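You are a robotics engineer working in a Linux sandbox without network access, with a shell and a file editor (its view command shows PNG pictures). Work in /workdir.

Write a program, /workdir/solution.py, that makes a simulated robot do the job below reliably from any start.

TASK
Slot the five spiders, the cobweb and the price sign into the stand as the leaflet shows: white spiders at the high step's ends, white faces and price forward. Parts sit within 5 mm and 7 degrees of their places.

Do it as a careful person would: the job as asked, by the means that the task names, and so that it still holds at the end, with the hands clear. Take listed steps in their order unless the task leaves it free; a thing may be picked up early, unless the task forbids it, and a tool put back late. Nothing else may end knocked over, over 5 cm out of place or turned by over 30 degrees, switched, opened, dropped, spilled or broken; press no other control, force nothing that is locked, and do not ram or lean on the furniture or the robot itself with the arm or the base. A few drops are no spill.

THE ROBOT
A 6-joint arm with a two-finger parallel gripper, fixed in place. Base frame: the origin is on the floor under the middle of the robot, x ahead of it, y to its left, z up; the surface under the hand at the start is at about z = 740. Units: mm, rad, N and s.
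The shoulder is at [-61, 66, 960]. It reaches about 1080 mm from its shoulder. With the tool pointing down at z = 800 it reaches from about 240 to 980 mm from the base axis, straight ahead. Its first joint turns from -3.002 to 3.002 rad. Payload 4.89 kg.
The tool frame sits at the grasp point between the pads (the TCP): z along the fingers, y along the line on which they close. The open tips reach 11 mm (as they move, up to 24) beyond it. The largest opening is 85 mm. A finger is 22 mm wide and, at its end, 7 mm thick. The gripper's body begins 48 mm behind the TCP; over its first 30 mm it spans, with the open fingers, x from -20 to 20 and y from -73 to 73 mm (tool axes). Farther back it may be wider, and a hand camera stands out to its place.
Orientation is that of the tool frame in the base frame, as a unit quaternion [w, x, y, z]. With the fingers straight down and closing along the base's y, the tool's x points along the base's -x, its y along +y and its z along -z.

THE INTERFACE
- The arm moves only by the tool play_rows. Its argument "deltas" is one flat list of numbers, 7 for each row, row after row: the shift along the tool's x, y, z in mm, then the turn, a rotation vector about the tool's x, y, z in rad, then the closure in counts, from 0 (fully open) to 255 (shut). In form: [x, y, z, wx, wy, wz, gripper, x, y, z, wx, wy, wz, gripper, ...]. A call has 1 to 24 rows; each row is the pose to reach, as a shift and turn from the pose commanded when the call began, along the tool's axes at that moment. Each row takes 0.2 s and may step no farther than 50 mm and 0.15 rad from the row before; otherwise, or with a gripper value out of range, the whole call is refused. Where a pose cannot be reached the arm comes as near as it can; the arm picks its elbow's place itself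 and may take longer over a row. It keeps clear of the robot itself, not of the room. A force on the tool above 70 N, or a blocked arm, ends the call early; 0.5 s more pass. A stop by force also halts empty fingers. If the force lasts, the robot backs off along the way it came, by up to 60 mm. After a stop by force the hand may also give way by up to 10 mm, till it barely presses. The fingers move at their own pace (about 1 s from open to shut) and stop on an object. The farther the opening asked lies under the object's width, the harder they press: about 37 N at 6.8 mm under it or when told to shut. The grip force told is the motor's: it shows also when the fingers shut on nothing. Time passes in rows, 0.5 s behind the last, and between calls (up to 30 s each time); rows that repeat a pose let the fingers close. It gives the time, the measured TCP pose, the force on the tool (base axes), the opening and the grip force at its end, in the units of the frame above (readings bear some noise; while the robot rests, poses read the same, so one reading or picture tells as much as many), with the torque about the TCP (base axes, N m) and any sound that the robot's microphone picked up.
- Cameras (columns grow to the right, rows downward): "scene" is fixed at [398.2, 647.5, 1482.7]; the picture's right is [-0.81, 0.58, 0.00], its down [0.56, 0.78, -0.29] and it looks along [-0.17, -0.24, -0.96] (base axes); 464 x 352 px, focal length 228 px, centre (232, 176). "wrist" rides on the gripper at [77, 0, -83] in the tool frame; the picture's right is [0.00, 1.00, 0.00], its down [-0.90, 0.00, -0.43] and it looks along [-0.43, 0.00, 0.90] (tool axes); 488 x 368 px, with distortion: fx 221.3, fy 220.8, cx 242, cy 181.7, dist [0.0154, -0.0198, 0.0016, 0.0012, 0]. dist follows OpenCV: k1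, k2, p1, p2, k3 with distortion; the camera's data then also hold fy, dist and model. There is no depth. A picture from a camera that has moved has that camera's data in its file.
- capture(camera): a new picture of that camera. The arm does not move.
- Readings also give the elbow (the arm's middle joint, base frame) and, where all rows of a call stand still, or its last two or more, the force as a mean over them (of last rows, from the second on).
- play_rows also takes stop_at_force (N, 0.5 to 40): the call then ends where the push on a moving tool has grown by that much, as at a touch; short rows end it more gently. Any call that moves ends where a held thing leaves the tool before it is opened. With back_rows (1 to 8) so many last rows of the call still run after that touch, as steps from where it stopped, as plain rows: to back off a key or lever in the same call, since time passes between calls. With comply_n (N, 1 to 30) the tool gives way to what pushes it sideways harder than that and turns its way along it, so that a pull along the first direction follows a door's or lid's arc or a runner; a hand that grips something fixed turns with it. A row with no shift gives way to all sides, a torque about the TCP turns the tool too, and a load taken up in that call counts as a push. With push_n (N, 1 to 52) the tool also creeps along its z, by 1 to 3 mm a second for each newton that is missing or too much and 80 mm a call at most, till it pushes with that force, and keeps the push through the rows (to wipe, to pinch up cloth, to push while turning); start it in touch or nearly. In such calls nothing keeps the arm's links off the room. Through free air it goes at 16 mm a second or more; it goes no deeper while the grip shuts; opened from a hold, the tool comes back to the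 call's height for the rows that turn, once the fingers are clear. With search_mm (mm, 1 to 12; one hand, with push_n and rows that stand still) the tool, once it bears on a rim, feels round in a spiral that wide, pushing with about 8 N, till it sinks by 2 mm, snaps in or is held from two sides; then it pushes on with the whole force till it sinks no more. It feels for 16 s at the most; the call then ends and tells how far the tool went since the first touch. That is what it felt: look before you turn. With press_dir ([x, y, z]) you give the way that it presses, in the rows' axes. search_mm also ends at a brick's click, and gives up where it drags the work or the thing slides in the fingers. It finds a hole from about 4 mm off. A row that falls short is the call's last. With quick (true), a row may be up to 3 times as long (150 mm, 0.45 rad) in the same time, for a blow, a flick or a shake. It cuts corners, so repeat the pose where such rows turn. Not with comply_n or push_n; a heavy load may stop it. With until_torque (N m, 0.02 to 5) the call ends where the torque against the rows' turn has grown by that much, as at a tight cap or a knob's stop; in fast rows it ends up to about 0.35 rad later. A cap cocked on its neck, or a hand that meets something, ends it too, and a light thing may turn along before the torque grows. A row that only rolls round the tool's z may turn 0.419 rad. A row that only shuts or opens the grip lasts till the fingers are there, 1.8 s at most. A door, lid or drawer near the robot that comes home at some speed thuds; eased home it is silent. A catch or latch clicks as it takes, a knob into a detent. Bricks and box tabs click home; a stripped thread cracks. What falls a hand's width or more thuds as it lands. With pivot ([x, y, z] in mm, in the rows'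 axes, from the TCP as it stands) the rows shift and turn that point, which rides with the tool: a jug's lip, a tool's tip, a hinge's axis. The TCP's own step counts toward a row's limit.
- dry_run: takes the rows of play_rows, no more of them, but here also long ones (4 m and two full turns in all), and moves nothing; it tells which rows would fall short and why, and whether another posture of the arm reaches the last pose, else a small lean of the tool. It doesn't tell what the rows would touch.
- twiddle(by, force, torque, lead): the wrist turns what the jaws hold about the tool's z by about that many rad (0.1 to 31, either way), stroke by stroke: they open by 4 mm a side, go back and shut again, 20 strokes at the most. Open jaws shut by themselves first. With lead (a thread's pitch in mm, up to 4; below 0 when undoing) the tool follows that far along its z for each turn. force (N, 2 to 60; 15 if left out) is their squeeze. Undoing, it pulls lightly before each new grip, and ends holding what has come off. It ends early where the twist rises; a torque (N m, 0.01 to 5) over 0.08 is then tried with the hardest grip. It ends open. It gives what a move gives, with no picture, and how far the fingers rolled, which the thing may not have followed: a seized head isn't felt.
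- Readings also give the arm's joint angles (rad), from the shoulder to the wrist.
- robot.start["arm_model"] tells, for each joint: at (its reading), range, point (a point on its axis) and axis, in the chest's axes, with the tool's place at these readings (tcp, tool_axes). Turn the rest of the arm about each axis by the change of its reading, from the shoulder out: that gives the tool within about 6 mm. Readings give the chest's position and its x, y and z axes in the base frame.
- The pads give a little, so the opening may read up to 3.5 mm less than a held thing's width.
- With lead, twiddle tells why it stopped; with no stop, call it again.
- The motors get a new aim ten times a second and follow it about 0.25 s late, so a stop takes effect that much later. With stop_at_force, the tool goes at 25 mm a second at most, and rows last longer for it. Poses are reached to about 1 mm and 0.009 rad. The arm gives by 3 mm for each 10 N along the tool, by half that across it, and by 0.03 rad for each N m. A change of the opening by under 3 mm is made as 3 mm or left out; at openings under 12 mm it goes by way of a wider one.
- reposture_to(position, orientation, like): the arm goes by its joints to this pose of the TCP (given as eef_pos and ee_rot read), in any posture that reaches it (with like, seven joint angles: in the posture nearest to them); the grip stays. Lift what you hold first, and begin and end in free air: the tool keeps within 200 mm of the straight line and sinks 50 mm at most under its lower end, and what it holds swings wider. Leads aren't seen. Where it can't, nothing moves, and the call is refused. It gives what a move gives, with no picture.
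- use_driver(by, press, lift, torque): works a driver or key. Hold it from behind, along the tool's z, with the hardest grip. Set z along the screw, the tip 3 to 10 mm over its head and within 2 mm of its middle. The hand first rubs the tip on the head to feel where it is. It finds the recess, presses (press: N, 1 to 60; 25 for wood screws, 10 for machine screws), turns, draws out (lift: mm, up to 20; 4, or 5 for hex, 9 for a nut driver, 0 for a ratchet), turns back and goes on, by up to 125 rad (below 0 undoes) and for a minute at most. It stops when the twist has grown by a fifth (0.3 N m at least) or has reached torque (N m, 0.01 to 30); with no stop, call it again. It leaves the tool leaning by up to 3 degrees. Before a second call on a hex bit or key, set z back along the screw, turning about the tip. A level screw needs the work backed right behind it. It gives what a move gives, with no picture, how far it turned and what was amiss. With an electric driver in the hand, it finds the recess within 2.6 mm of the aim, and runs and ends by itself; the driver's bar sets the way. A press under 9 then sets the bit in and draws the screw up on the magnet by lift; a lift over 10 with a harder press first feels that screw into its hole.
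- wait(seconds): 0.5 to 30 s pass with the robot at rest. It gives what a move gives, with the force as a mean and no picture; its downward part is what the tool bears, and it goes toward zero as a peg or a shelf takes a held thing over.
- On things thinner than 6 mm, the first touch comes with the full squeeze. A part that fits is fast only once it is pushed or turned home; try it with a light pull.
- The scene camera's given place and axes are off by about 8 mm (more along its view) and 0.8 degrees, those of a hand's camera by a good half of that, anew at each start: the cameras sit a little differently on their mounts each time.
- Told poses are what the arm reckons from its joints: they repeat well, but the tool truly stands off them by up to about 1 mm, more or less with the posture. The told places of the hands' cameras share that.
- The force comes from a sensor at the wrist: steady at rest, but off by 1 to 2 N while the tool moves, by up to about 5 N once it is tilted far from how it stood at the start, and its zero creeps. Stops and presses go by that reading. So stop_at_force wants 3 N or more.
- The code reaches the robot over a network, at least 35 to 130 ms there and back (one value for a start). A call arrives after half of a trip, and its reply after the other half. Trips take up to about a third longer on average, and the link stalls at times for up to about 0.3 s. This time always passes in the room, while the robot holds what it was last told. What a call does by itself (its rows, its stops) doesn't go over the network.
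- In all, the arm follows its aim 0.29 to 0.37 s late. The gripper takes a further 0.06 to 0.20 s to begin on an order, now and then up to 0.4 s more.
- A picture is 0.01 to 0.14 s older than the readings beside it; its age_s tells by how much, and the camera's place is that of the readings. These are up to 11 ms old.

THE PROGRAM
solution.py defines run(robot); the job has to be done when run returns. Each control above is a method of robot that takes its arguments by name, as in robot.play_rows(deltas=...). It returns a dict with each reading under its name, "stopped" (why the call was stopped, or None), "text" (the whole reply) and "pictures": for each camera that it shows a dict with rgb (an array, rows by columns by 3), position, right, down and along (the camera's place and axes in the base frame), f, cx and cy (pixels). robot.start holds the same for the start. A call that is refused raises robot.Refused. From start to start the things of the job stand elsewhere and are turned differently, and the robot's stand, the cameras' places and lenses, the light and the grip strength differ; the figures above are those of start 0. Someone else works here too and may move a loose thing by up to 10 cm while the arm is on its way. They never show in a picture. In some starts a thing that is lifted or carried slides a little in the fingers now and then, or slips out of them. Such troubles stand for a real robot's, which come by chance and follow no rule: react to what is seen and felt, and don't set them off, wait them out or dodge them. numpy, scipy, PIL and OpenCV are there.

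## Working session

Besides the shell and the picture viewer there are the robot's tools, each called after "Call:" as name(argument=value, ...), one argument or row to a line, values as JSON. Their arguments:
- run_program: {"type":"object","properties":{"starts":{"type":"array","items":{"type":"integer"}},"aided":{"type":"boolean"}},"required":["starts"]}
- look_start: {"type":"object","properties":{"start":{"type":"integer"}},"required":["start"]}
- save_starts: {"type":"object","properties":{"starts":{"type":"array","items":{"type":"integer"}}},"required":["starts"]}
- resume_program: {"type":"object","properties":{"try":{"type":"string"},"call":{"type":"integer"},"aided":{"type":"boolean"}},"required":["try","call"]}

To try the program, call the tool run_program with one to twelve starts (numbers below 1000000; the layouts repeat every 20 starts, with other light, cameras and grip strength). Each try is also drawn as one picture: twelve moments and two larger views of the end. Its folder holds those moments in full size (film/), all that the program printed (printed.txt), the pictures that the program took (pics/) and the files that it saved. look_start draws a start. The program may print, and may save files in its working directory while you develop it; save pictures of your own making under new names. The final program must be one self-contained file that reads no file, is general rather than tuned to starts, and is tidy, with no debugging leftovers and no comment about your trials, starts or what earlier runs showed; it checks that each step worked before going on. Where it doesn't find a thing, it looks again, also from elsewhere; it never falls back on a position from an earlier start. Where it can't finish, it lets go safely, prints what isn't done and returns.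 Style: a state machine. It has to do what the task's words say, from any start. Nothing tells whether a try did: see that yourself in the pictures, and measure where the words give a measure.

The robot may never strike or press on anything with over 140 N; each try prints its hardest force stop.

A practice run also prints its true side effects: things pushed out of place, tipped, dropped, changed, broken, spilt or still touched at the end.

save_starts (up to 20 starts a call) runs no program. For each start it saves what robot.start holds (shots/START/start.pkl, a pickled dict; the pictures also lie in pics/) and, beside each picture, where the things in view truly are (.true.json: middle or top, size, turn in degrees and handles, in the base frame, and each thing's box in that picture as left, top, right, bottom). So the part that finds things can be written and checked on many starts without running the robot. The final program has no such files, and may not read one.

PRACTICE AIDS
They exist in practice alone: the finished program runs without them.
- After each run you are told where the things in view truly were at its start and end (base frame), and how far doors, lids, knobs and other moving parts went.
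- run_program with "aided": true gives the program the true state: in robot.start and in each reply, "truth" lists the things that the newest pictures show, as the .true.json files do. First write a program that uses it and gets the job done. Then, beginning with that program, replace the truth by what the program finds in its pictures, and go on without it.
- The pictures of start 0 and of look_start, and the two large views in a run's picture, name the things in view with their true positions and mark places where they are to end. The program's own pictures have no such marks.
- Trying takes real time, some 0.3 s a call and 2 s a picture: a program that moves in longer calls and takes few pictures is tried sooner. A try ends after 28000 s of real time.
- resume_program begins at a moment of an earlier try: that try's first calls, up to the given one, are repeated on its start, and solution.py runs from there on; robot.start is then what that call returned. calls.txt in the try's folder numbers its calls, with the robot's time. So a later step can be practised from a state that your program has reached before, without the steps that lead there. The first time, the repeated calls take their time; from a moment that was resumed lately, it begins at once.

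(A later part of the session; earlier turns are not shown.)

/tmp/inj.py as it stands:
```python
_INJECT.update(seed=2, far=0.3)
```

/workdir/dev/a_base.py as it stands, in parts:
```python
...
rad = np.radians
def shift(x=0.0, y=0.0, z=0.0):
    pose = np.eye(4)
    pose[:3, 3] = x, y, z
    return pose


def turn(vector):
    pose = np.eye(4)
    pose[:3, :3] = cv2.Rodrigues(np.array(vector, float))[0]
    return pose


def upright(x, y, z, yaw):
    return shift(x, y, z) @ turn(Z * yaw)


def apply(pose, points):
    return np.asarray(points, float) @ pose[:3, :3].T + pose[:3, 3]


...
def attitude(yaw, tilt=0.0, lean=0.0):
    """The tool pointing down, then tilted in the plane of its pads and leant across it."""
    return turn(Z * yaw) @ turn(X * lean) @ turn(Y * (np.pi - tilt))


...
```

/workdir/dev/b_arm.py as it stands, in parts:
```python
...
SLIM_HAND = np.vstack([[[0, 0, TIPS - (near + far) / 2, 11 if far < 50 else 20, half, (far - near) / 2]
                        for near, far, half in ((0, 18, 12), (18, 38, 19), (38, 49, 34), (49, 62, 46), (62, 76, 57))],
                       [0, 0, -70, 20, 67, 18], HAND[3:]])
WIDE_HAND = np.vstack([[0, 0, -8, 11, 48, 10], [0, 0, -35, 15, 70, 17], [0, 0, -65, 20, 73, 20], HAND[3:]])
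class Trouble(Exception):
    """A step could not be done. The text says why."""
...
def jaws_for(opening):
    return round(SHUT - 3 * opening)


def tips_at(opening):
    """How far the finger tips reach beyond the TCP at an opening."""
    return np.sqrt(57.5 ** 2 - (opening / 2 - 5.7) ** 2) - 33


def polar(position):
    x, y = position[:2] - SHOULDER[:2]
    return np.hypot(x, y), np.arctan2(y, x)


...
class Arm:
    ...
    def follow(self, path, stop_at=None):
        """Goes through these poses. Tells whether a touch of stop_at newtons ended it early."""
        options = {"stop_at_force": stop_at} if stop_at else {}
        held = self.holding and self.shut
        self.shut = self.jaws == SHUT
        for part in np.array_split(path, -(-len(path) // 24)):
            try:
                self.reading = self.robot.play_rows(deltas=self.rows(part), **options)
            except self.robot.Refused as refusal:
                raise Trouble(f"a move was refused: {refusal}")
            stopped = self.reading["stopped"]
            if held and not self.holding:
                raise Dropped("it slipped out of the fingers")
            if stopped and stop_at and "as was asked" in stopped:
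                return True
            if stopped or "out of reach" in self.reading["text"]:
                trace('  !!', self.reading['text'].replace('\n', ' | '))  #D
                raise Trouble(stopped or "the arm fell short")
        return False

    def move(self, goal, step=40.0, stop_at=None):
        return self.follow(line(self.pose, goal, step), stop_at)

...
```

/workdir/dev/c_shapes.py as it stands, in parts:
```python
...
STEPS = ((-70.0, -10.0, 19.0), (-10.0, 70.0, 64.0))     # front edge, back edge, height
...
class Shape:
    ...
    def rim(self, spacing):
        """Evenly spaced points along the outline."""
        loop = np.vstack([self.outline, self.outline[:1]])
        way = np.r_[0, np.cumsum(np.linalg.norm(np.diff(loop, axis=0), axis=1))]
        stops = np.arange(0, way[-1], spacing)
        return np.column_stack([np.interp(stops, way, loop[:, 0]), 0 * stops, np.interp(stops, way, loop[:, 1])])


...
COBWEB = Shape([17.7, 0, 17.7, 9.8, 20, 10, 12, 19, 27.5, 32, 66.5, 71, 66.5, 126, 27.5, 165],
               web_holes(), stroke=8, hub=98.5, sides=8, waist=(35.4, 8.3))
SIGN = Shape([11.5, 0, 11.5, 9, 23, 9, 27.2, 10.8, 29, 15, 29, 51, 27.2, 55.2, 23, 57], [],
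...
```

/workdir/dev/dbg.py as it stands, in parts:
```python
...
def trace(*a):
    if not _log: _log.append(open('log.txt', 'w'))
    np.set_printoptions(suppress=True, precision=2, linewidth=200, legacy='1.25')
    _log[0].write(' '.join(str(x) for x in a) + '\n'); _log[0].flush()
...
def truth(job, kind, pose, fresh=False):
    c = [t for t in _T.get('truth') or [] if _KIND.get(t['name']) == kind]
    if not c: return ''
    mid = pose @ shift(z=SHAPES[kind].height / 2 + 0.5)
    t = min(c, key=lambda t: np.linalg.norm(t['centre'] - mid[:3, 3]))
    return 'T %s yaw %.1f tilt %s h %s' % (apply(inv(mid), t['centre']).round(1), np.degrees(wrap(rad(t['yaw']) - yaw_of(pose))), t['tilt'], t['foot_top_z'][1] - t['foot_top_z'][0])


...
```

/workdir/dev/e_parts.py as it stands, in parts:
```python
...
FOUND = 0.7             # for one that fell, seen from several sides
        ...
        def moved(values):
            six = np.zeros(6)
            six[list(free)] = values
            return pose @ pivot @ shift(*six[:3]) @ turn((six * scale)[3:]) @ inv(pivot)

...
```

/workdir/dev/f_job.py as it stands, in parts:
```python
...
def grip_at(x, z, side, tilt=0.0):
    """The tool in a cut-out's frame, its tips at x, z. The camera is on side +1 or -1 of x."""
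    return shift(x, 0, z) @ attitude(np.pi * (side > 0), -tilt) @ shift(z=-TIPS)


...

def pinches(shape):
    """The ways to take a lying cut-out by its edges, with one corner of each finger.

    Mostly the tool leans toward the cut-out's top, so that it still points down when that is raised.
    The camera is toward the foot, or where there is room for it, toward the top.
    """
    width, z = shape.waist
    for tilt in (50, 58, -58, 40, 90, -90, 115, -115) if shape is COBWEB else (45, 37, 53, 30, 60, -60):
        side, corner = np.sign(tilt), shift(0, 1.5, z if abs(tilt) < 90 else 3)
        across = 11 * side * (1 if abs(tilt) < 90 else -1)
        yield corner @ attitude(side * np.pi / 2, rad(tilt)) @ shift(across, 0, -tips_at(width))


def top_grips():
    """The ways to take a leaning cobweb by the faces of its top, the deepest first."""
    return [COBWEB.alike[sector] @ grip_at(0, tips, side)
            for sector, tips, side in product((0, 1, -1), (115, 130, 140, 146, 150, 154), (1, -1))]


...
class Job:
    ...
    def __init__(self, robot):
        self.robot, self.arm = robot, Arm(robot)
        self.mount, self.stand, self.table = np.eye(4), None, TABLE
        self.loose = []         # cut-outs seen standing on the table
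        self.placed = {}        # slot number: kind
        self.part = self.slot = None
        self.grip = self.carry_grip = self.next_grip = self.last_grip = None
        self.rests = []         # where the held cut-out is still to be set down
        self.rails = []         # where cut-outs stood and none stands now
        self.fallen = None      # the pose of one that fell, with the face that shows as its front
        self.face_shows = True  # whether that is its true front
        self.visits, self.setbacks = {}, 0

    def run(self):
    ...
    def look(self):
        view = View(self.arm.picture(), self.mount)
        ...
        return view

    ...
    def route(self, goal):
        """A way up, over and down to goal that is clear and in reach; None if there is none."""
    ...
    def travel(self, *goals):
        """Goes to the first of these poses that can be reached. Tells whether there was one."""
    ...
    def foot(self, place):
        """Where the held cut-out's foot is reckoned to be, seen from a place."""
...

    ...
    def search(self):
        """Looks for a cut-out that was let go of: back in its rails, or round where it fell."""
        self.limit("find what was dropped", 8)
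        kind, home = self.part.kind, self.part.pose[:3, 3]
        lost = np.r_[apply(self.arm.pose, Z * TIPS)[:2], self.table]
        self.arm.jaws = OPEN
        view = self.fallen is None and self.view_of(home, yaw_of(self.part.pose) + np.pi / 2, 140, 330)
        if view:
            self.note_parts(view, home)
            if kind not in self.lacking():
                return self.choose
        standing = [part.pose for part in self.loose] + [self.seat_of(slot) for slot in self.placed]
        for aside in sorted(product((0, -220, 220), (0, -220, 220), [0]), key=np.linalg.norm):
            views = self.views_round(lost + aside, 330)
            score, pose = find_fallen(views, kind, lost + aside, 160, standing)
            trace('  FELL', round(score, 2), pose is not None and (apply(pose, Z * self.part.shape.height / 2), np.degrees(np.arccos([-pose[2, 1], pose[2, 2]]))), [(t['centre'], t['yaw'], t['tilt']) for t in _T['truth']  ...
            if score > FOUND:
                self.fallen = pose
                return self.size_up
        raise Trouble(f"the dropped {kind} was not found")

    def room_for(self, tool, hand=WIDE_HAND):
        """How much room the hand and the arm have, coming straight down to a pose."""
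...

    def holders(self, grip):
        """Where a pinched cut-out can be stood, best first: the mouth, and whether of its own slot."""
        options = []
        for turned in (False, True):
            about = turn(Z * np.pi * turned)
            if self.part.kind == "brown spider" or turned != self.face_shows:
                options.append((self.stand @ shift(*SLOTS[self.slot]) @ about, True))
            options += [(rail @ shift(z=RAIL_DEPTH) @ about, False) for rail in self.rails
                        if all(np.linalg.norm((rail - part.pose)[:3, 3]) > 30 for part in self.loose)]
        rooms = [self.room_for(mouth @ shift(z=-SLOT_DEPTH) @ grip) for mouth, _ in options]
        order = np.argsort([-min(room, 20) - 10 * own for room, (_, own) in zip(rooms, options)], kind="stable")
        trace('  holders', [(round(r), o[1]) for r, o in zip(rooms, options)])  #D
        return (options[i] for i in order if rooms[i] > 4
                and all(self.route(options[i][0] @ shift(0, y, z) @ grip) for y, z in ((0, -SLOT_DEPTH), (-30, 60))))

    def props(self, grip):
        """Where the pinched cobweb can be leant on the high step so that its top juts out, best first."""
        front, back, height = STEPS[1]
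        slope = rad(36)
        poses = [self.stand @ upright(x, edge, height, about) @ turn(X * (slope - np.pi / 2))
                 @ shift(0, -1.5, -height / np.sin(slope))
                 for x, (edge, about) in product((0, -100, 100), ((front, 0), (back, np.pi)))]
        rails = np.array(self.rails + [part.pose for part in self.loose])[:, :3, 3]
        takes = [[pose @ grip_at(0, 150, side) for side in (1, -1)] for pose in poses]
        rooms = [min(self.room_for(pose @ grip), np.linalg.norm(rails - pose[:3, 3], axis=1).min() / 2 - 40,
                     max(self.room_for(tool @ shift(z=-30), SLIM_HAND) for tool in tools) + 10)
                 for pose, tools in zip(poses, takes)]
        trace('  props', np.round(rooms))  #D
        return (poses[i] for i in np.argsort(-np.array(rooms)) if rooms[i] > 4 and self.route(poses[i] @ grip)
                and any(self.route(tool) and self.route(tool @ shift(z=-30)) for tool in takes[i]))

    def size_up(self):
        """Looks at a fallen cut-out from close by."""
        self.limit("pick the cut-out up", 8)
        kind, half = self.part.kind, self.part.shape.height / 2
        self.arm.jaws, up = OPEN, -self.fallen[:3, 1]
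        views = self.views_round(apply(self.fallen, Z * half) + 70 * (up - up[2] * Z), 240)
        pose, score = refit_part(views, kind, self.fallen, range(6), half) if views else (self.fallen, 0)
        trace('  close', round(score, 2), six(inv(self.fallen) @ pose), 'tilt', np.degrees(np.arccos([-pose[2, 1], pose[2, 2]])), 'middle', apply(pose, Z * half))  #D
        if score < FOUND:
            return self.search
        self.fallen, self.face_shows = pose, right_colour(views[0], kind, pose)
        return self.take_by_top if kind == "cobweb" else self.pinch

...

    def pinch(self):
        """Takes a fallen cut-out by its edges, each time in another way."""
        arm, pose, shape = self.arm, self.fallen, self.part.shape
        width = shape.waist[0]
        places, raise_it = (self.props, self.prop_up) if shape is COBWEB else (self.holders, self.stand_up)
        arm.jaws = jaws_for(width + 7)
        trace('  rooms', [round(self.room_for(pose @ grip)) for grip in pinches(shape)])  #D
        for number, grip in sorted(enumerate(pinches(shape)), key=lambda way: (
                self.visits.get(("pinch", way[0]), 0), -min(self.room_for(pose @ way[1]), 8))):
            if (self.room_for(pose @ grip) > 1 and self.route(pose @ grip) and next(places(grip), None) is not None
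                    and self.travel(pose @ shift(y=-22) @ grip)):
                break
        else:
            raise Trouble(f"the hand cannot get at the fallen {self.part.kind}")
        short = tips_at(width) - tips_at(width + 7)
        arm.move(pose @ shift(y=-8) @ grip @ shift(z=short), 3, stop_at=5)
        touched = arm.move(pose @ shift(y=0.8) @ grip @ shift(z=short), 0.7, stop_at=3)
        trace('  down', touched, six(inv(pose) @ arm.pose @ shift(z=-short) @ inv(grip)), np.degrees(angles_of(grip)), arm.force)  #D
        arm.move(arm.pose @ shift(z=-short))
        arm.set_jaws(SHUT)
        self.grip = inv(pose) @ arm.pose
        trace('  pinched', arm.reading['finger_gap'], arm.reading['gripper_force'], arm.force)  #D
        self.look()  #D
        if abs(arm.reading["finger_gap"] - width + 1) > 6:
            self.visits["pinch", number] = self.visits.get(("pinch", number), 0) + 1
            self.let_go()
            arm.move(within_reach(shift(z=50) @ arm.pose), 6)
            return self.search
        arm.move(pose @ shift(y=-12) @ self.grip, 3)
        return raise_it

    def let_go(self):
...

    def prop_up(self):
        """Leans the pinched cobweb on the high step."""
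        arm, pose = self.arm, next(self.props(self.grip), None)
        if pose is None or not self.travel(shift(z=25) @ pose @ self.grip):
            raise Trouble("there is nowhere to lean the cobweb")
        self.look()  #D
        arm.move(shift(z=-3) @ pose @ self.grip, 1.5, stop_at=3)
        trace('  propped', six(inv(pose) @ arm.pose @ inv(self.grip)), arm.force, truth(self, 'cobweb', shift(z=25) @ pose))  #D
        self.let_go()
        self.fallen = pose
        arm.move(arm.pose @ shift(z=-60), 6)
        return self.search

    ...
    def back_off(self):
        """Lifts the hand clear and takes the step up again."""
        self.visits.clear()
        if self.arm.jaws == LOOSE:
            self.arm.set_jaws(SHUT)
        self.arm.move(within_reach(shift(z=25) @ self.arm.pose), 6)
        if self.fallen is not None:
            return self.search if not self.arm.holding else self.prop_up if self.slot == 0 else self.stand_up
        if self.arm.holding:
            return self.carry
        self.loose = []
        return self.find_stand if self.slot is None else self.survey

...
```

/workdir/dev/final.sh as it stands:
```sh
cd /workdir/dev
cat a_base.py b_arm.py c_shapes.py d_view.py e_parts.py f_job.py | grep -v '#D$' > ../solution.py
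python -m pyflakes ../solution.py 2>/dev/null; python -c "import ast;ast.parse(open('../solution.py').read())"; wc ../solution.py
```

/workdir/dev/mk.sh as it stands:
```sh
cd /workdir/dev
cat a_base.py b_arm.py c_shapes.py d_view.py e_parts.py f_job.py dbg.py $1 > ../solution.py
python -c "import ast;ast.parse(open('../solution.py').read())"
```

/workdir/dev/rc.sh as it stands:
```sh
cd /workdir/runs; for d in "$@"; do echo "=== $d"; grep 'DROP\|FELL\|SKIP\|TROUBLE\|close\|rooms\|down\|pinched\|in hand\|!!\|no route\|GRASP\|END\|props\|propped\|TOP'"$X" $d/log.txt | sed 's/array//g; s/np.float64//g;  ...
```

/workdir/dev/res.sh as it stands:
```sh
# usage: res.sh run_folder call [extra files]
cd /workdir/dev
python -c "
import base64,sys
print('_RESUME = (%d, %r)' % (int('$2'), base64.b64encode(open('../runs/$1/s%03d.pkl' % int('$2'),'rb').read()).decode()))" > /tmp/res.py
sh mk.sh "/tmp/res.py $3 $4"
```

Call:
run_program(
  starts=[5,9,13],
  aided=true,
)

```text
start 5: the program ran to its end; ended at 1604 s after 902 calls; force stops 0; side effects: sp brown1 on the floor; picture: runs/030_start5/film.png
truly, at the start (base frame, mm): stepped display stand middle [331.0, 401.0, 772.0], turned -146.0 degrees; brown display spider middle [6.0, 639.0, 803.0], turned -44.0 degrees; brown display spider middle [448.0, 202.0, 803.0], turned -51.0 degrees; brown display spider middle [541.0, 278.0, 803.0], turned -51.0 degrees; white display spider middle [48.0, 682.0, 803.0], turned -44.0 degrees; white display spider middle [494.0, 240.0, 803.0], turned -51.0 degrees; cobweb cutout middle [88.0, 723.0, 836.0], turned -44.0 degrees; price sign middle [401.0, 165.0, 782.0], turned -51.0 degrees; spider and cobweb board middle [27.0, 660.0, 751.0], turned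 -44.0 degrees; dust cap middle [-53.0, 880.0, 760.0], turned -45.0 degrees; spacer ring middle [-103.0, 930.0, 764.0], turned -45.0 degrees; focus lens middle [-7.0, 926.0, 763.0], turned -45.0 degrees; lens parts board middle [-32.0, 951.0, 751.0], turned -45.0 degrees; seal ring middle [-57.0, 976.0, 763.0], turned -45.0 degrees
truly, at the end (base frame, mm): stepped display stand middle [331.0, 401.0, 772.0], turned -146.0 degrees; brown display spider middle [394.0, 496.0, 799.0], turned -145.0 degrees; brown display spider middle [339.0, 390.0, 844.0], turned -146.0 degrees; white display spider middle [225.0, 312.0, 844.0], turned -146.0 degrees; white display spider middle [488.0, 233.0, 763.0], turned -51.0 degrees; cobweb cutout middle [154.0, 807.0, 741.0], turned -47.0 degrees; price sign middle [400.0, 165.0, 782.0], turned -52.0 degrees; spider and price board middle [470.0, 221.0, 751.0], turned -52.0 degrees; folded orange t-shirt middle [682.0, 67.0, 771.0], turned -44.0 degrees; folded orange t-shirt middle [686.0, 77.0, 750.0], turned -46.0 degrees; orange t-shirt middle [713.0, 415.0, 772.0], its own corners (two of the hem, then the upper outer ends) [[661.0, 356.0, 741.0], [705.0, 413.0, 741.0], [818.0, 381.0, 741.0], [620.0, 431.0, 741.0]], the middle of its top edge [788.0, 459.0, 745.0], 21% lying open
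carry: injected
pinch: stopped in row 1: the held thing left the tool; the commanded pose is now the measured one
carry: injected
carry: injected
pinch: the hand cannot get at the fallen white spider
carry: injected
carry: injected
carry: injected
stand_up: there is nowhere to stand the brown spider
stand_up: there is nowhere to stand the brown spider
stand_up: there is nowhere to stand the brown spider
stand_up: there is nowhere to stand the brown spider
Not done: no brown spider is in slot 6.
Not done: no price sign is in slot 7.

start 9: the program ran to its end; ended at 2244 s after 1260 calls; force stops 0; side effects: none; picture: runs/030_start9/film.png
truly, at the start (base frame, mm): stepped display stand middle [290.0, 418.0, 772.0], turned -6.0 degrees; brown display spider middle [6.0, 629.0, 803.0], turned -50.0 degrees; brown display spider middle [490.0, 163.0, 803.0], turned -47.0 degrees; brown display spider middle [577.0, 246.0, 803.0], turned -47.0 degrees; white display spider middle [52.0, 668.0, 803.0], turned -50.0 degrees; white display spider middle [533.0, 204.0, 803.0], turned -47.0 degrees; cobweb cutout middle [97.0, 705.0, 836.0], turned -50.0 degrees; price sign middle [446.0, 122.0, 782.0], turned -47.0 degrees; spider and cobweb board middle [29.0, 649.0, 751.0], turned -50.0 degrees
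truly, at the end (base frame, mm): stepped display stand middle [290.0, 418.0, 772.0], turned -6.0 degrees; brown display spider middle [7.0, 630.0, 803.0], turned -50.0 degrees; brown display spider middle [475.0, 168.0, 763.0], turned 132.0 degrees; brown display spider middle [578.0, 247.0, 803.0], turned -47.0 degrees; white display spider middle [93.0, 712.0, 803.0], turned 130.0 degrees; white display spider middle [155.0, 448.0, 844.0], turned -7.0 degrees; cobweb cutout middle [296.0, 472.0, 877.0], turned -6.0 degrees; price sign middle [447.0, 123.0, 782.0], turned -47.0 degrees; spider and cobweb board middle [30.0, 649.0, 751.0], turned -50.0 degrees; dust cap middle [-33.0, 847.0, 760.0], turned -33.0 degrees; focus lens middle [27.0, 891.0, 763.0], turned -42.0 degrees; air nozzle middle [74.0, 937.0, 775.0], turned -46.0 degrees; spacer ring middle [-67.0, 894.0, 764.0], turned -45.0 degrees; lens parts board middle [4.0, 916.0, 751.0], turned -45.0 degrees; seal ring middle [-21.0, 940.0, 763.0], turned -45.0 degrees; lens tube middle [25.0, 986.0, 775.0], turned -45.0 degrees
carry: injected
carry: injected
pinch: the hand cannot get at the fallen brown spider
carry: injected
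carry: injected
search: the dropped white spider was not found
survey: too many tries to find the cut-outs
survey: too many tries to find the cut-outs
survey: too many tries to find the cut-outs
Not done: no white spider is in slot 4.
Not done: no brown spider is in slot 5.
Not done: no brown spider is in slot 6.
Not done: no price sign is in slot 7.

start 13: the program ran to its end; ended at 1836 s after 748 calls; force stops 0; side effects: none; picture: runs/030_start13/film.png
truly, at the start (base frame, mm): stepped display stand middle [324.0, 506.0, 772.0], turned -40.0 degrees; brown display spider middle [60.0, 690.0, 803.0], turned -36.0 degrees; brown display spider middle [558.0, 220.0, 803.0], turned -52.0 degrees; brown display spider middle [653.0, 293.0, 803.0], turned -52.0 degrees; white display spider middle [96.0, 739.0, 803.0], turned -36.0 degrees; white display spider middle [605.0, 256.0, 803.0], turned -52.0 degrees; cobweb cutout middle [130.0, 785.0, 836.0], turned -36.0 degrees; price sign middle [510.0, 183.0, 782.0], turned -52.0 degrees; spider and cobweb board middle [78.0, 715.0, 751.0], turned -36.0 degrees
truly, at the end (base frame, mm): stepped display stand middle [324.0, 506.0, 772.0], turned -40.0 degrees; brown display spider middle [60.0, 690.0, 803.0], turned -36.0 degrees; brown display spider middle [558.0, 220.0, 803.0], turned -52.0 degrees; brown display spider middle [653.0, 293.0, 803.0], turned -52.0 degrees; white display spider middle [97.0, 740.0, 803.0], turned -36.0 degrees; white display spider middle [605.0, 256.0, 803.0], turned -52.0 degrees; cobweb cutout middle [-25.0, 865.0, 758.0], turned -116.0 degrees; price sign middle [510.0, 183.0, 782.0], turned -52.0 degrees; spider and cobweb board middle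 [78.0, 715.0, 751.0], turned -36.0 degrees; dust cap middle [18.0, 880.0, 760.0], turned -45.0 degrees; focus lens middle [64.0, 926.0, 763.0], turned -45.0 degrees; air nozzle middle [110.0, 972.0, 775.0], turned -45.0 degrees; lens parts board middle [39.0, 951.0, 751.0], turned -45.0 degrees; spacer ring middle [-35.0, 941.0, 761.0], turned -54.0 degrees; seal ring middle [14.0, 976.0, 763.0], turned -45.0 degrees; lens tube middle [60.0, 1022.0, 775.0], turned -45.0 degrees
carry: injected
search: the dropped cobweb was not found
survey: too many tries to find the cut-outs
survey: too many tries to find the cut-outs
survey: too many tries to find the cut-outs
Not done: no cobweb is in slot 1.
Not done: no brown spider is in slot 2.
Not done: no white spider is in slot 3.
Not done: no white spider is in slot 4.
Not done: no brown spider is in slot 5.
Not done: no brown spider is in slot 6.
Not done: no price sign is in slot 7.
```

```bash
cd /workdir; cat > dev/rs.sh <<'E'
# short recovery log
cd /workdir/runs; for d in "$@"; do echo "=== $d"; grep 'DROP\|FELL\|SKIP\|TROUBLE\|pinched\|in hand\|!!\|GRASP\|TOP\|propped\|seated\|peck'"$X" $d/log.txt | sed 's/array//g; s/np.float64//g; s/  */ /g; s/from \[.*//; s/moved.*//; s/^ peck.*/p/; s/^ seated \([0-9]\) \([0-9.]*\).*/ seated \1 \2/; s/^ pinched \([0-9.]*\).*/ pinched \1/; s/^ FELL \([0-9.]*\) .*\]))/ FELL \1/; s/^ in hand \(.*\) \[.*\] T\(.*\) h .*/ hand \1\2/;s/| ee_rot.*joint angles/ j/; s/| elbow[^|]*|//; s/| joints allow.*//' | cut -c1-${W:-200} | tr '\n' ';' | sed 's/DROP/\nDROP/g; s/p;/p/g'; echo; done
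E
sh dev/rs.sh 030_start5 030_start9 030_start13
```

```text
=== 030_start5

DROP cobweb carry 121.8 ; FELL 0.84 [([161.0, 799.0, 741.0], -46.0, 0)] ; pinched 0.0; FELL 0.85 [([161.0, 799.0, 741.0], -46.0, 0)] ; pinched 0.0; FELL 0.82 [([161.0, 799.0, 741.0], -46.0, 0)] ; pinched 0.0; FELL 0.87 [([161.0, 799.0, 741.0], -46.0, 0)] ; pinched 0.0; FELL 0.86 [([160.0, 801.0, 741.0], -46.0, 0)] ; pinched 0.0; FELL 0.86 [([160.0, 801.0, 741.0], -46.0, 0)] ; pinched 0.0; FELL 0.87 [([160.0, 801.0, 741.0], -46.0, 0)] ; pinched 0.0; FELL 0.87 [([160.0, 801.0, 741.0], -46.0, 0)] ; !! clock: 689.1 | eef_pos: [110.5, 752.3, 767.4]  j: [1.326, 0.855, 0.0, 1.347, 2.225, 1.573, -2.581]  joints allow a turn about the tool's z of: [5.585, -0.349] | chest position: [-0.1, -0.0, 960.0];TROUBLE pinch stopped in row 1: the held thing left the tool; the commanded pose is now the measured one;SKIP;
DROP brown spider carry 715.5 ; FELL 0.98 [([382.0, 390.0, 806.0], -122.0, 0)] ; pinched 66.7; hand True 0.84 [ 0.7 0.2 -1. ] yaw -0.3 tilt 90;pppppp seated 1 0.91;
DROP white spider carry 865.3 ; FELL 0.93 [([487.0, 234.0, 763.0], -51.0, 180)] ;TROUBLE pinch the hand cannot get at the fallen white spider;SKIP;
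DROP white spider carry 949.9 ; FELL 0.92 [([83.0, 726.0, 763.0], -40.0, 0), ([487.0, 234.0, 763.0], -51.0, 180)] ; pinched 66.7; hand True 0.8 [-0.4 0.6 -0.7] yaw -0.5 tilt 91;ppp seated 3 0.94;
DROP brown spider carry 1095.5 ; FELL 0.97 [([206.0, 438.0, 755.0], 96.0, 12)] ; pinched 66.7; hand True 0.89 [-0.1 0.2 -1.5] yaw -0.2 tilt 90;p seated 4 0.85;
DROP brown spider carry 1236.6 ; FELL 0.35 [([254.0, -30.0, 34.0], -99.0, 42)] ; FELL 0.44 [([254.0, -30.0, 34.0], -99.0, 42)] ; FELL 0.41 [([254.0, -30.0, 34.0], -98.0, 42)] ; FELL 0.3 [([254.0, -31.0, 34.0], -97.0, 42)] ; FELL 0.97 [([253.0, -31.0, 34.0], -96.0, 42)] ; pinched 66.7; hand True 0.74 [-105.5 56.1 12. ] yaw -0.6 tilt 88;ppppppppTROUBLE stand_up there is nowhere to stand the brown spider;TROUBLE stand_up there is nowhere to stand the brown spider;TROUBLE stand_up there is nowhere to stand the brown spider;TROUBLE stand_up there is nowhere to stand the brown spider;
=== 030_start9

DROP cobweb carry 129.8 ; FELL 0.83 [([64.0, 840.0, 756.0], 39.0, 10)] ; pinched 36.0; propped [ 0.35 1.56 -0.99 -0.01 0.1 -0.03] [-0.4 -0.1 -0.1] T [-1.2 1.4 2.4] yaw 0.3 tilt 35 h 99.0; FELL 0.93 [([285.0, 375.0, 785.0], -6.0, 33)] ;p seated 0 0.74;
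DROP brown spider carry 383.5 ; FELL 0.89 [([475.0, 168.0, 763.0], 132.0, 180)] ;TROUBLE pinch the hand cannot get at the fallen brown spider;SKIP;
DROP white spider carry 473.6 ; FELL 0.95 [([120.0, 663.0, 762.0], -87.0, 11)] ; pinched 66.7; hand False 0.78 [ 0.6 -0.6 -1. ] yaw 0.4 tilt 90;ppppppp seated 2 0.8;
DROP white spider carry 699.4 ; FELL 0.32 [] ; FELL 0.33 [] ; FELL 0.34 [] ; FELL 0.37 [] ; FELL 0.38 [] ; FELL 0.38 [] ; FELL 0.35 [] ; FELL 0.33 [] ; FELL 0.38 [] ;TROUBLE search the dropped white spider was not found;TROUBLE survey too many tries to find the cut-outs;TROUBLE survey too many tries to find the cut-outs;TROUBLE survey too many tries to find the cut-outs;
=== 030_start13

DROP cobweb carry 128.0 ; FELL 0.33 [([-25.0, 865.0, 758.0], -116.0, 15)] ; FELL 0.29 [([-25.0, 865.0, 758.0], -116.0, 15)] ; FELL 0.27 [([-25.0, 865.0, 758.0], -116.0, 15)] ; FELL 0.28 [([-25.0, 865.0, 758.0], -116.0, 15)] ; FELL 0.34 [([-25.0, 865.0, 758.0], -116.0, 15)] ; FELL 0.24 [([-25.0, 865.0, 758.0], -116.0, 15)] ; FELL 0.68 [([-25.0, 865.0, 758.0], -116.0, 15)] ; FELL 0.3 [([-25.0, 865.0, 758.0], -116.0, 15)] ; FELL 0.32 [([-25.0, 865.0, 758.0], -116.0, 15)] ;TROUBLE search the dropped cobweb was not found;TROUBLE survey too many tries to find the cut-outs;TROUBLE survey too many tries to find the cut-outs;TROUBLE survey too many tries to find the cut-outs;
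```

```bash
cd /workdir/runs; grep 'down\|rooms\|close' 030_start5/log.txt | grep -v top | head -14 | sed 's/  */ /g' | cut -c1-130; grep -A1 pinched 030_start5/log.txt | grep '\[v' | head -3;  grep -A5 '> search' 030_start13/log.txt | head -8;  grep 'rooms\|holders' 030_start5/log.txt | grep -v top | sed -n '9,14p' | cut -c1-150; grep -B1 -A1 'TROUBLE pinch' 030_start9/log.txt; grep -A12 '> search' 030_start13/log.txt | grep cand | head -4
```

```text
 close 0.85 [ 0.22 1.82 -0.18 1.33 0. -0.13] tilt [ 0.82 89.21] middle [160.76 798.78 742.32]
 rooms [22, 26, 14, -10, 0, 34, 0, 0]
 down True [ 0.38 -7.47 0.31 -0.23 -0.08 -0.06] [90. 50. 0.] [ 1.4 -0.4 0.4]
 close 0.81 [ 0.25 1.9 -0.26 1.4 -0.01 -0.06] tilt [ 1.11 88.92] middle [160.72 798.73 742.09]
 rooms [22, 25, 14, -8, 0, 33, 0, 0]
 down True [ 0.21 -9.62 0.69 0.18 -0.02 -0.17] [90. 58. 0.] [0.4 0.2 1.6]
 close 0.86 [ 0.06 1.39 -0.31 0.94 -0.05 0.01] tilt [ 0.84 89.22] middle [160.7 798.88 742.01]
 rooms [22, 26, 14, -10, 0, 34, 0, 0]
 down True [ 0.58 -9.5 0.43 -0.17 -0.08 -0.18] [-90. -58. 0.] [0.5 0. 1.4]
 close 0.83 [ 0.18 2.95 -0.18 1.46 0.01 -0.01] tilt [ 0.96 89.07] middle [160.63 798.82 741.69]
 rooms [21, 25, 13, -9, 0, 33, 0, 0]
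 down True [ 0.26 -1.29 -0.26 -0.16 0.19 -0.21] [-90. -90. 0.] [-0.1 -0.1 1. ]
 close 0.82 [ 0.05 1.83 -0.2 1.31 0.02 0.11] tilt [ 1.14 88.89] middle [159.72 800.3 742.01]
 rooms [22, 25, 14, -9, 0, 33, 0, 0]
  [v020]
  [v027]
  [v034]
> search 0 t 128.0 call 63
  [v013]
  parts [('whi', array([605., 256.]), -52, 0.9), ('whi', array([ 95., 738.]), -36, 0.87), ('pri', array([510., 183.]), -53, 0.91), ('bro', array([ 60., 690.]), -36, 0.91), ('bro', array([557., 220.]), -52, 0.9), ('bro', array([652., 292.]), -52, 0.88)]
  [v014]
  [v015]
  [v016]
  rooms [11, 9, 12, 8, 13, 13]
  holders [(22, True), (-16, False), (-16, False), (3, True), (-34, False), (-16, False)]
  holders [(21, True), (-17, False), (-17, False), (3, True), (-35, False), (-17, False)]
  rooms [0, 0, 0, 0, 0, 0]
  rooms [24, -7, 41, -33, 44, 18]
  holders [(22, True), (-16, False), (-16, False), (-16, False), (-16, False), (-34, False), (-16, False), (-16, False), (-16, False)]
  rooms [0, 0, 0, 0, 0, 0]
TROUBLE pinch the hand cannot get at the fallen brown spider
> back_off 1 t 447.9 call 229
    cand 0.38 0.33 [308.39 607.72 786.6 ] 56.0
    cand 0.37 0.22 [324.15 620.39 806.81] 55.0
    cand 0.34 0.24 [330.73 617.19 772.93] 44.0
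    cand 0.33 0.25 [376.34 625.09 768.63] 29.0
```

```bash
cd /workdir/runs; n=$(grep -B6 'TROUBLE pinch the hand' 030_start9/log.txt | grep '\[v' | tail -1 | tr -dc 0-9);  m=$(grep -B6 'TROUBLE pinch the hand' 030_start5/log.txt | grep '\[v' | tail -1 | tr -dc 0-9); python ../tmp/show.py /workdir/tmp/a.png 1.0 3 030_start5/v017.pkl 030_start5/v019.pkl 030_start5/v020.pkl 030_start13/v01[456].pkl 030_start9/v$n.pkl 030_start5/v$m.pkl 030_start13/v033.pkl
```

```text
(no output)
```

View /workdir/tmp/a.png

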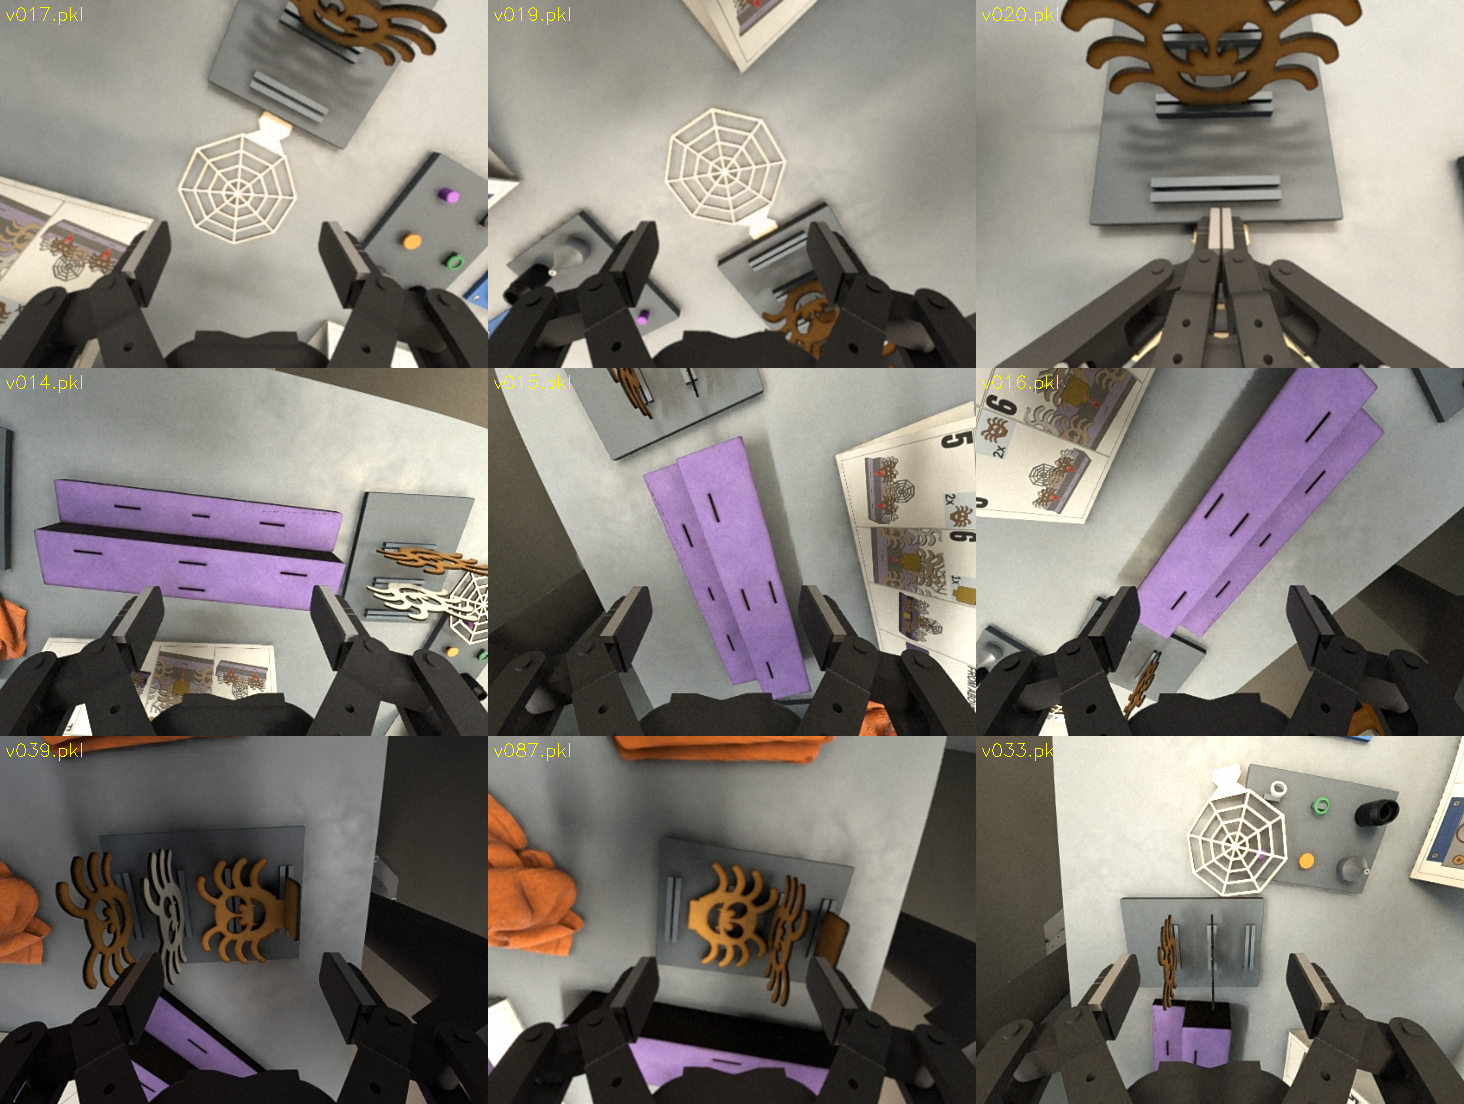

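```bash
cd /workdir/dev; python - <<'E'
s=open('f_job.py').read()
def rep(a,b):
    global s
    assert s.count(a)==1,a
    s=s.replace(a,b)
i=s.index('def pinches(shape):'); j=s.index('def top_grips')
s=s[:i]+'''def pinches(shape):
    """The ways to take a lying cut-out by its edges, with the lower corner of each finger.

    The tool is tilted from the cut-out's top toward its foot. The camera is on the foot's side,
    or below zero on the top's.
    """
    width, z = shape.waist
    tilts = (90, -90, 120, -120, 55, -60) if shape is COBWEB else (45, 37, 53, 30, 60, -60, -135, -120, 120, 68, -68)
    return [shift(0, 1.5, z) @ attitude(np.sign(tilt) * np.pi / 2, rad(tilt))
            @ shift(11 * np.sign(tilt) * (1 if abs(tilt) < 90 else -1), 0, -tips_at(width)) for tilt in tilts]


'''+s[j:]
rep('''        options = []
        for turned in (False, True):
''','''        options = []
        for turned in (False, True) if self.part.shape is not COBWEB and grip[2, 2] < -0.45 else ():
''')
i=s.index('    def props(self, grip):'); j=s.index('    def size_up(self):')
s=s[:i]+'''    def lays(self, grip):
        """Where a pinched cut-out can be laid so as to take it better, best first.

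        The cobweb is leant on the high step, with its top jutting out. The others lie flat.
        """
        (front, back, height), shape = STEPS[1], self.part.shape
        if shape is COBWEB:
            leant = turn(X * rad(-54)) @ shift(0, -1.5, -height / np.cos(rad(54)))
            places = [upright(0, edge, height, yaw) @ leant for edge, yaw in ((front, 0), (back, np.pi))]
            hand, takes = SLIM_HAND, [grip_at(0, 150, side) for side in (1, -1)]
        else:
            flat = turn(X * rad(-90)) @ shift(0, -1.5, -shape.hub)
            places = [upright(0, y, 0, yaw) @ flat for y, yaw in product((-155, 155), rad(range(0, 360, 60)))]
            hand, takes = WIDE_HAND, [take for take in pinches(shape) if next(self.holders(take), None)]
        rails = np.array(self.rails + [part.pose for part in self.loose])[:, :3, 3]
        options = []
        for x, place in product((0, -100, 100), places):
            pose = self.stand @ shift(x) @ place
            aside = np.linalg.norm(rails[:, None] - apply(pose, shape.rim(15)), axis=2).min() - 70
            room = min(self.room_for(pose @ grip), aside, polar(apply(pose, Z * shape.hub))[0] - 300)
            options += [(min(room, self.room_for(pose @ take @ shift(z=-30), hand)), pose, take) for take in takes]
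        trace('  lays', sorted(round(o[0]) for o in options)[-4:])  #D
        return (pose for room, pose, take in sorted(options, key=lambda option: -option[0])
                if room > 4 and self.route(pose @ grip) and self.route(pose @ take))

'''+s[j:]
i=s.index('    def pinch(self):'); j=s.index("        short = tips_at(width)")
s=s[:i]+'''    def pinch(self):
        """Takes a fallen cut-out by its edges: if it can be, so that it can be stood up at once."""
        arm, pose, width = self.arm, self.fallen, self.part.shape.waist[0]
        arm.jaws = jaws_for(width + 7)
        grips = pinches(self.part.shape)
        rooms = [self.room_for(pose @ grip) for grip in grips]
        trace('  rooms', np.round(rooms))  #D
        ways = [(self.missed.count(number), second, -min(room, 8), number)
                for (number, room), second in product(enumerate(rooms), (False, True)) if room > 1]
        for _, second, _, number in sorted(ways):
            grip = grips[number]
            if (self.route(pose @ grip) and next((self.lays if second else self.holders)(grip), None) is not None
                    and self.travel(pose @ shift(y=-22) @ grip)):
                break
        else:
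            raise Trouble(f"the hand cannot get at the fallen {self.part.kind}")
'''+s[j:]
rep('''            self.visits["pinch", number] = self.visits.get(("pinch", number), 0) + 1
''','''            self.missed.append(number)
''')
rep("        return raise_it\n","        self.missed = []\n        return self.lay_down if second else self.stand_up\n")
rep('''        self.face_shows = True  # whether that is its true front
''','''        self.face_shows = True  # whether that is its true front
        self.missed = []        # the pinches that did not catch it
''')
i=s.index('    def prop_up(self):'); j=s.index("        self.look()  #D\n        arm.move(shift(z=-3)")
s=s[:i]+'''    def lay_down(self):
        """Lays a pinched cut-out where it can be taken in a better way."""
        arm, pose = self.arm, next(self.lays(self.grip), None)
        if pose is None or not self.travel(shift(z=25) @ pose @ self.grip):
            raise Trouble(f"there is nowhere to lay the {self.part.kind}")
'''+s[j:]
rep("truth(self, 'cobweb', shift(z=25) @ pose)","truth(self, self.part.kind, shift(z=25) @ pose)")
rep("            return self.search if not self.arm.holding else self.prop_up if self.slot == 0 else self.stand_up","            return self.lay_down if self.arm.holding else self.search")
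rep("if score > FOUND:\n                self.fallen = pose","if score > FOUND - 0.1:\n                self.fallen = pose")
open('f_job.py','w').write(s)
s=open('c_shapes.py').read()
rep("waist=(35.4, 8.3)","waist=(40, 4)")
open('c_shapes.py','w').write(s)
s=open('b_arm.py').read()
rep('''            if held and not self.holding:
''','''            if (held and not self.holding) or "left the tool" in (stopped or ""):
''')
open('b_arm.py','w').write(s)
E
sed -i 's/props/lays/' rc.sh; grep -n '> search\|> pinch\|> carry' ../runs/030_start5/log.txt | sed -n '1,4p;19,30p' | tr '\n' ';'; grep '> pinch' ../runs/030_start9/log.txt; grep -h 'left the tool' -r ../runs/0[12]*/log.txt | head -3 | cut -c1-100
```

```text
31:> carry 0 t 116.3 call 60;33:> search 0 t 121.8 call 65;48:> pinch 0 t 183.4 call 95;54:> search 0 t 205.1 call 110;198:> search 1 t 715.5 call 409;211:> pinch 1 t 773.8 call 439;238:> carry 2 t 859.2 call 500;240:> search 2 t 865.3 call 505;253:> pinch 2 t 925.9 call 535;265:> carry 3 t 943.9 call 546;267:> search 3 t 949.9 call 551;280:> pinch 3 t 1010.4 call 581;304:> carry 4 t 1088.0 call 633;306:> search 4 t 1095.5 call 638;319:> pinch 4 t 1155.2 call 668;342:> carry 5 t 1225.1 call 711;> pinch 0 t 195.6 call 95
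> pinch 1 t 447.9 call 229
> pinch 2 t 538.9 call 275
```

```bash
cd /workdir/dev; sh res.sh 030_start9 229 e_drop.py /tmp/inj.py
```

```text
(no output)
```

Call:
resume_program(
  try="030_start9",
  call=229,
  aided=true,
)

```text
start 9: the program ran to its end; ended at 2390 s after 1065 calls; force stops 0; side effects: none; picture: runs/031_start9/film.png
truly, at the start (base frame, mm): stepped display stand middle [290.0, 418.0, 772.0], turned -6.0 degrees; brown display spider middle [6.0, 629.0, 803.0], turned -50.0 degrees; brown display spider middle [490.0, 163.0, 803.0], turned -47.0 degrees; brown display spider middle [577.0, 246.0, 803.0], turned -47.0 degrees; white display spider middle [52.0, 668.0, 803.0], turned -50.0 degrees; white display spider middle [533.0, 204.0, 803.0], turned -47.0 degrees; cobweb cutout middle [97.0, 705.0, 836.0], turned -50.0 degrees; price sign middle [446.0, 122.0, 782.0], turned -47.0 degrees; spider and cobweb board middle [29.0, 649.0, 751.0], turned -50.0 degrees
truly, at the end (base frame, mm): stepped display stand middle [290.0, 418.0, 772.0], turned -6.0 degrees; brown display spider middle [7.0, 630.0, 803.0], turned -50.0 degrees; brown display spider middle [475.0, 168.0, 763.0], turned 132.0 degrees; brown display spider middle [578.0, 246.0, 803.0], turned -47.0 degrees; white display spider middle [55.0, 665.0, 803.0], turned 130.0 degrees; white display spider middle [155.0, 448.0, 844.0], turned -6.0 degrees; cobweb cutout middle [296.0, 472.0, 877.0], turned -6.0 degrees; price sign middle [446.0, 122.0, 782.0], turned -47.0 degrees; spider and cobweb board middle [30.0, 649.0, 751.0], turned -50.0 degrees; dust cap middle [-33.0, 847.0, 760.0], turned -33.0 degrees; focus lens middle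 [27.0, 891.0, 763.0], turned -42.0 degrees; air nozzle middle [74.0, 937.0, 775.0], turned -46.0 degrees; spacer ring middle [-67.0, 894.0, 764.0], turned -45.0 degrees; lens parts board middle [4.0, 916.0, 751.0], turned -45.0 degrees; seal ring middle [-21.0, 940.0, 763.0], turned -45.0 degrees; lens tube middle [25.0, 986.0, 775.0], turned -45.0 degrees
carry: injected
carry: injected
search: the dropped white spider was not found
survey: too many tries to find the cut-outs
survey: too many tries to find the cut-outs
survey: too many tries to find the cut-outs
Not done: no white spider is in slot 4.
Not done: no brown spider is in slot 5.
Not done: no brown spider is in slot 6.
Not done: no price sign is in slot 7.
```

```bash
cd /workdir; X='\| rooms\|down' W=110 sh dev/rs.sh 031_start9
```

```text
=== 031_start9

DROP white spider carry 472.4 ; FELL 0.96 [([90.0, 701.0, 763.0], -50.0, 0)] ; rooms [25. 32. 10. 18. 10. 10. 0. 16. 0. 10. 10.]; down False [ 0.3 0.74 -0.22 0.07 -0.05 -0.44] [90. 45. 0.] [-1.7 -0.7 -1.3]; pinched 66.7; hand False 0.76 [ 0.1 -0. -0.2] yaw -0.5 tilt 90;pppppppp hand False 0.76 [ 0.6 0.2 -0.1] yaw -0.5 tilt 94;pppp seated 2 0.81;
DROP white spider carry 723.0 ; FELL 0.34 [] ; FELL 0.35 [] ; FELL 0.34 [] ; FELL 0.3 [] ; FELL 0.36 [] ; FELL 0.31 [] ; FELL 0.35 [] ; FELL 0.35 [] ; FELL 0.33 [] ;TROUBLE search the dropped white spider was not found;TROUBLE survey too many tries to find the cut-outs;TROUBLE survey too many tries to find the cut-outs;TROUBLE survey too many tries to find the cut-outs;
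```

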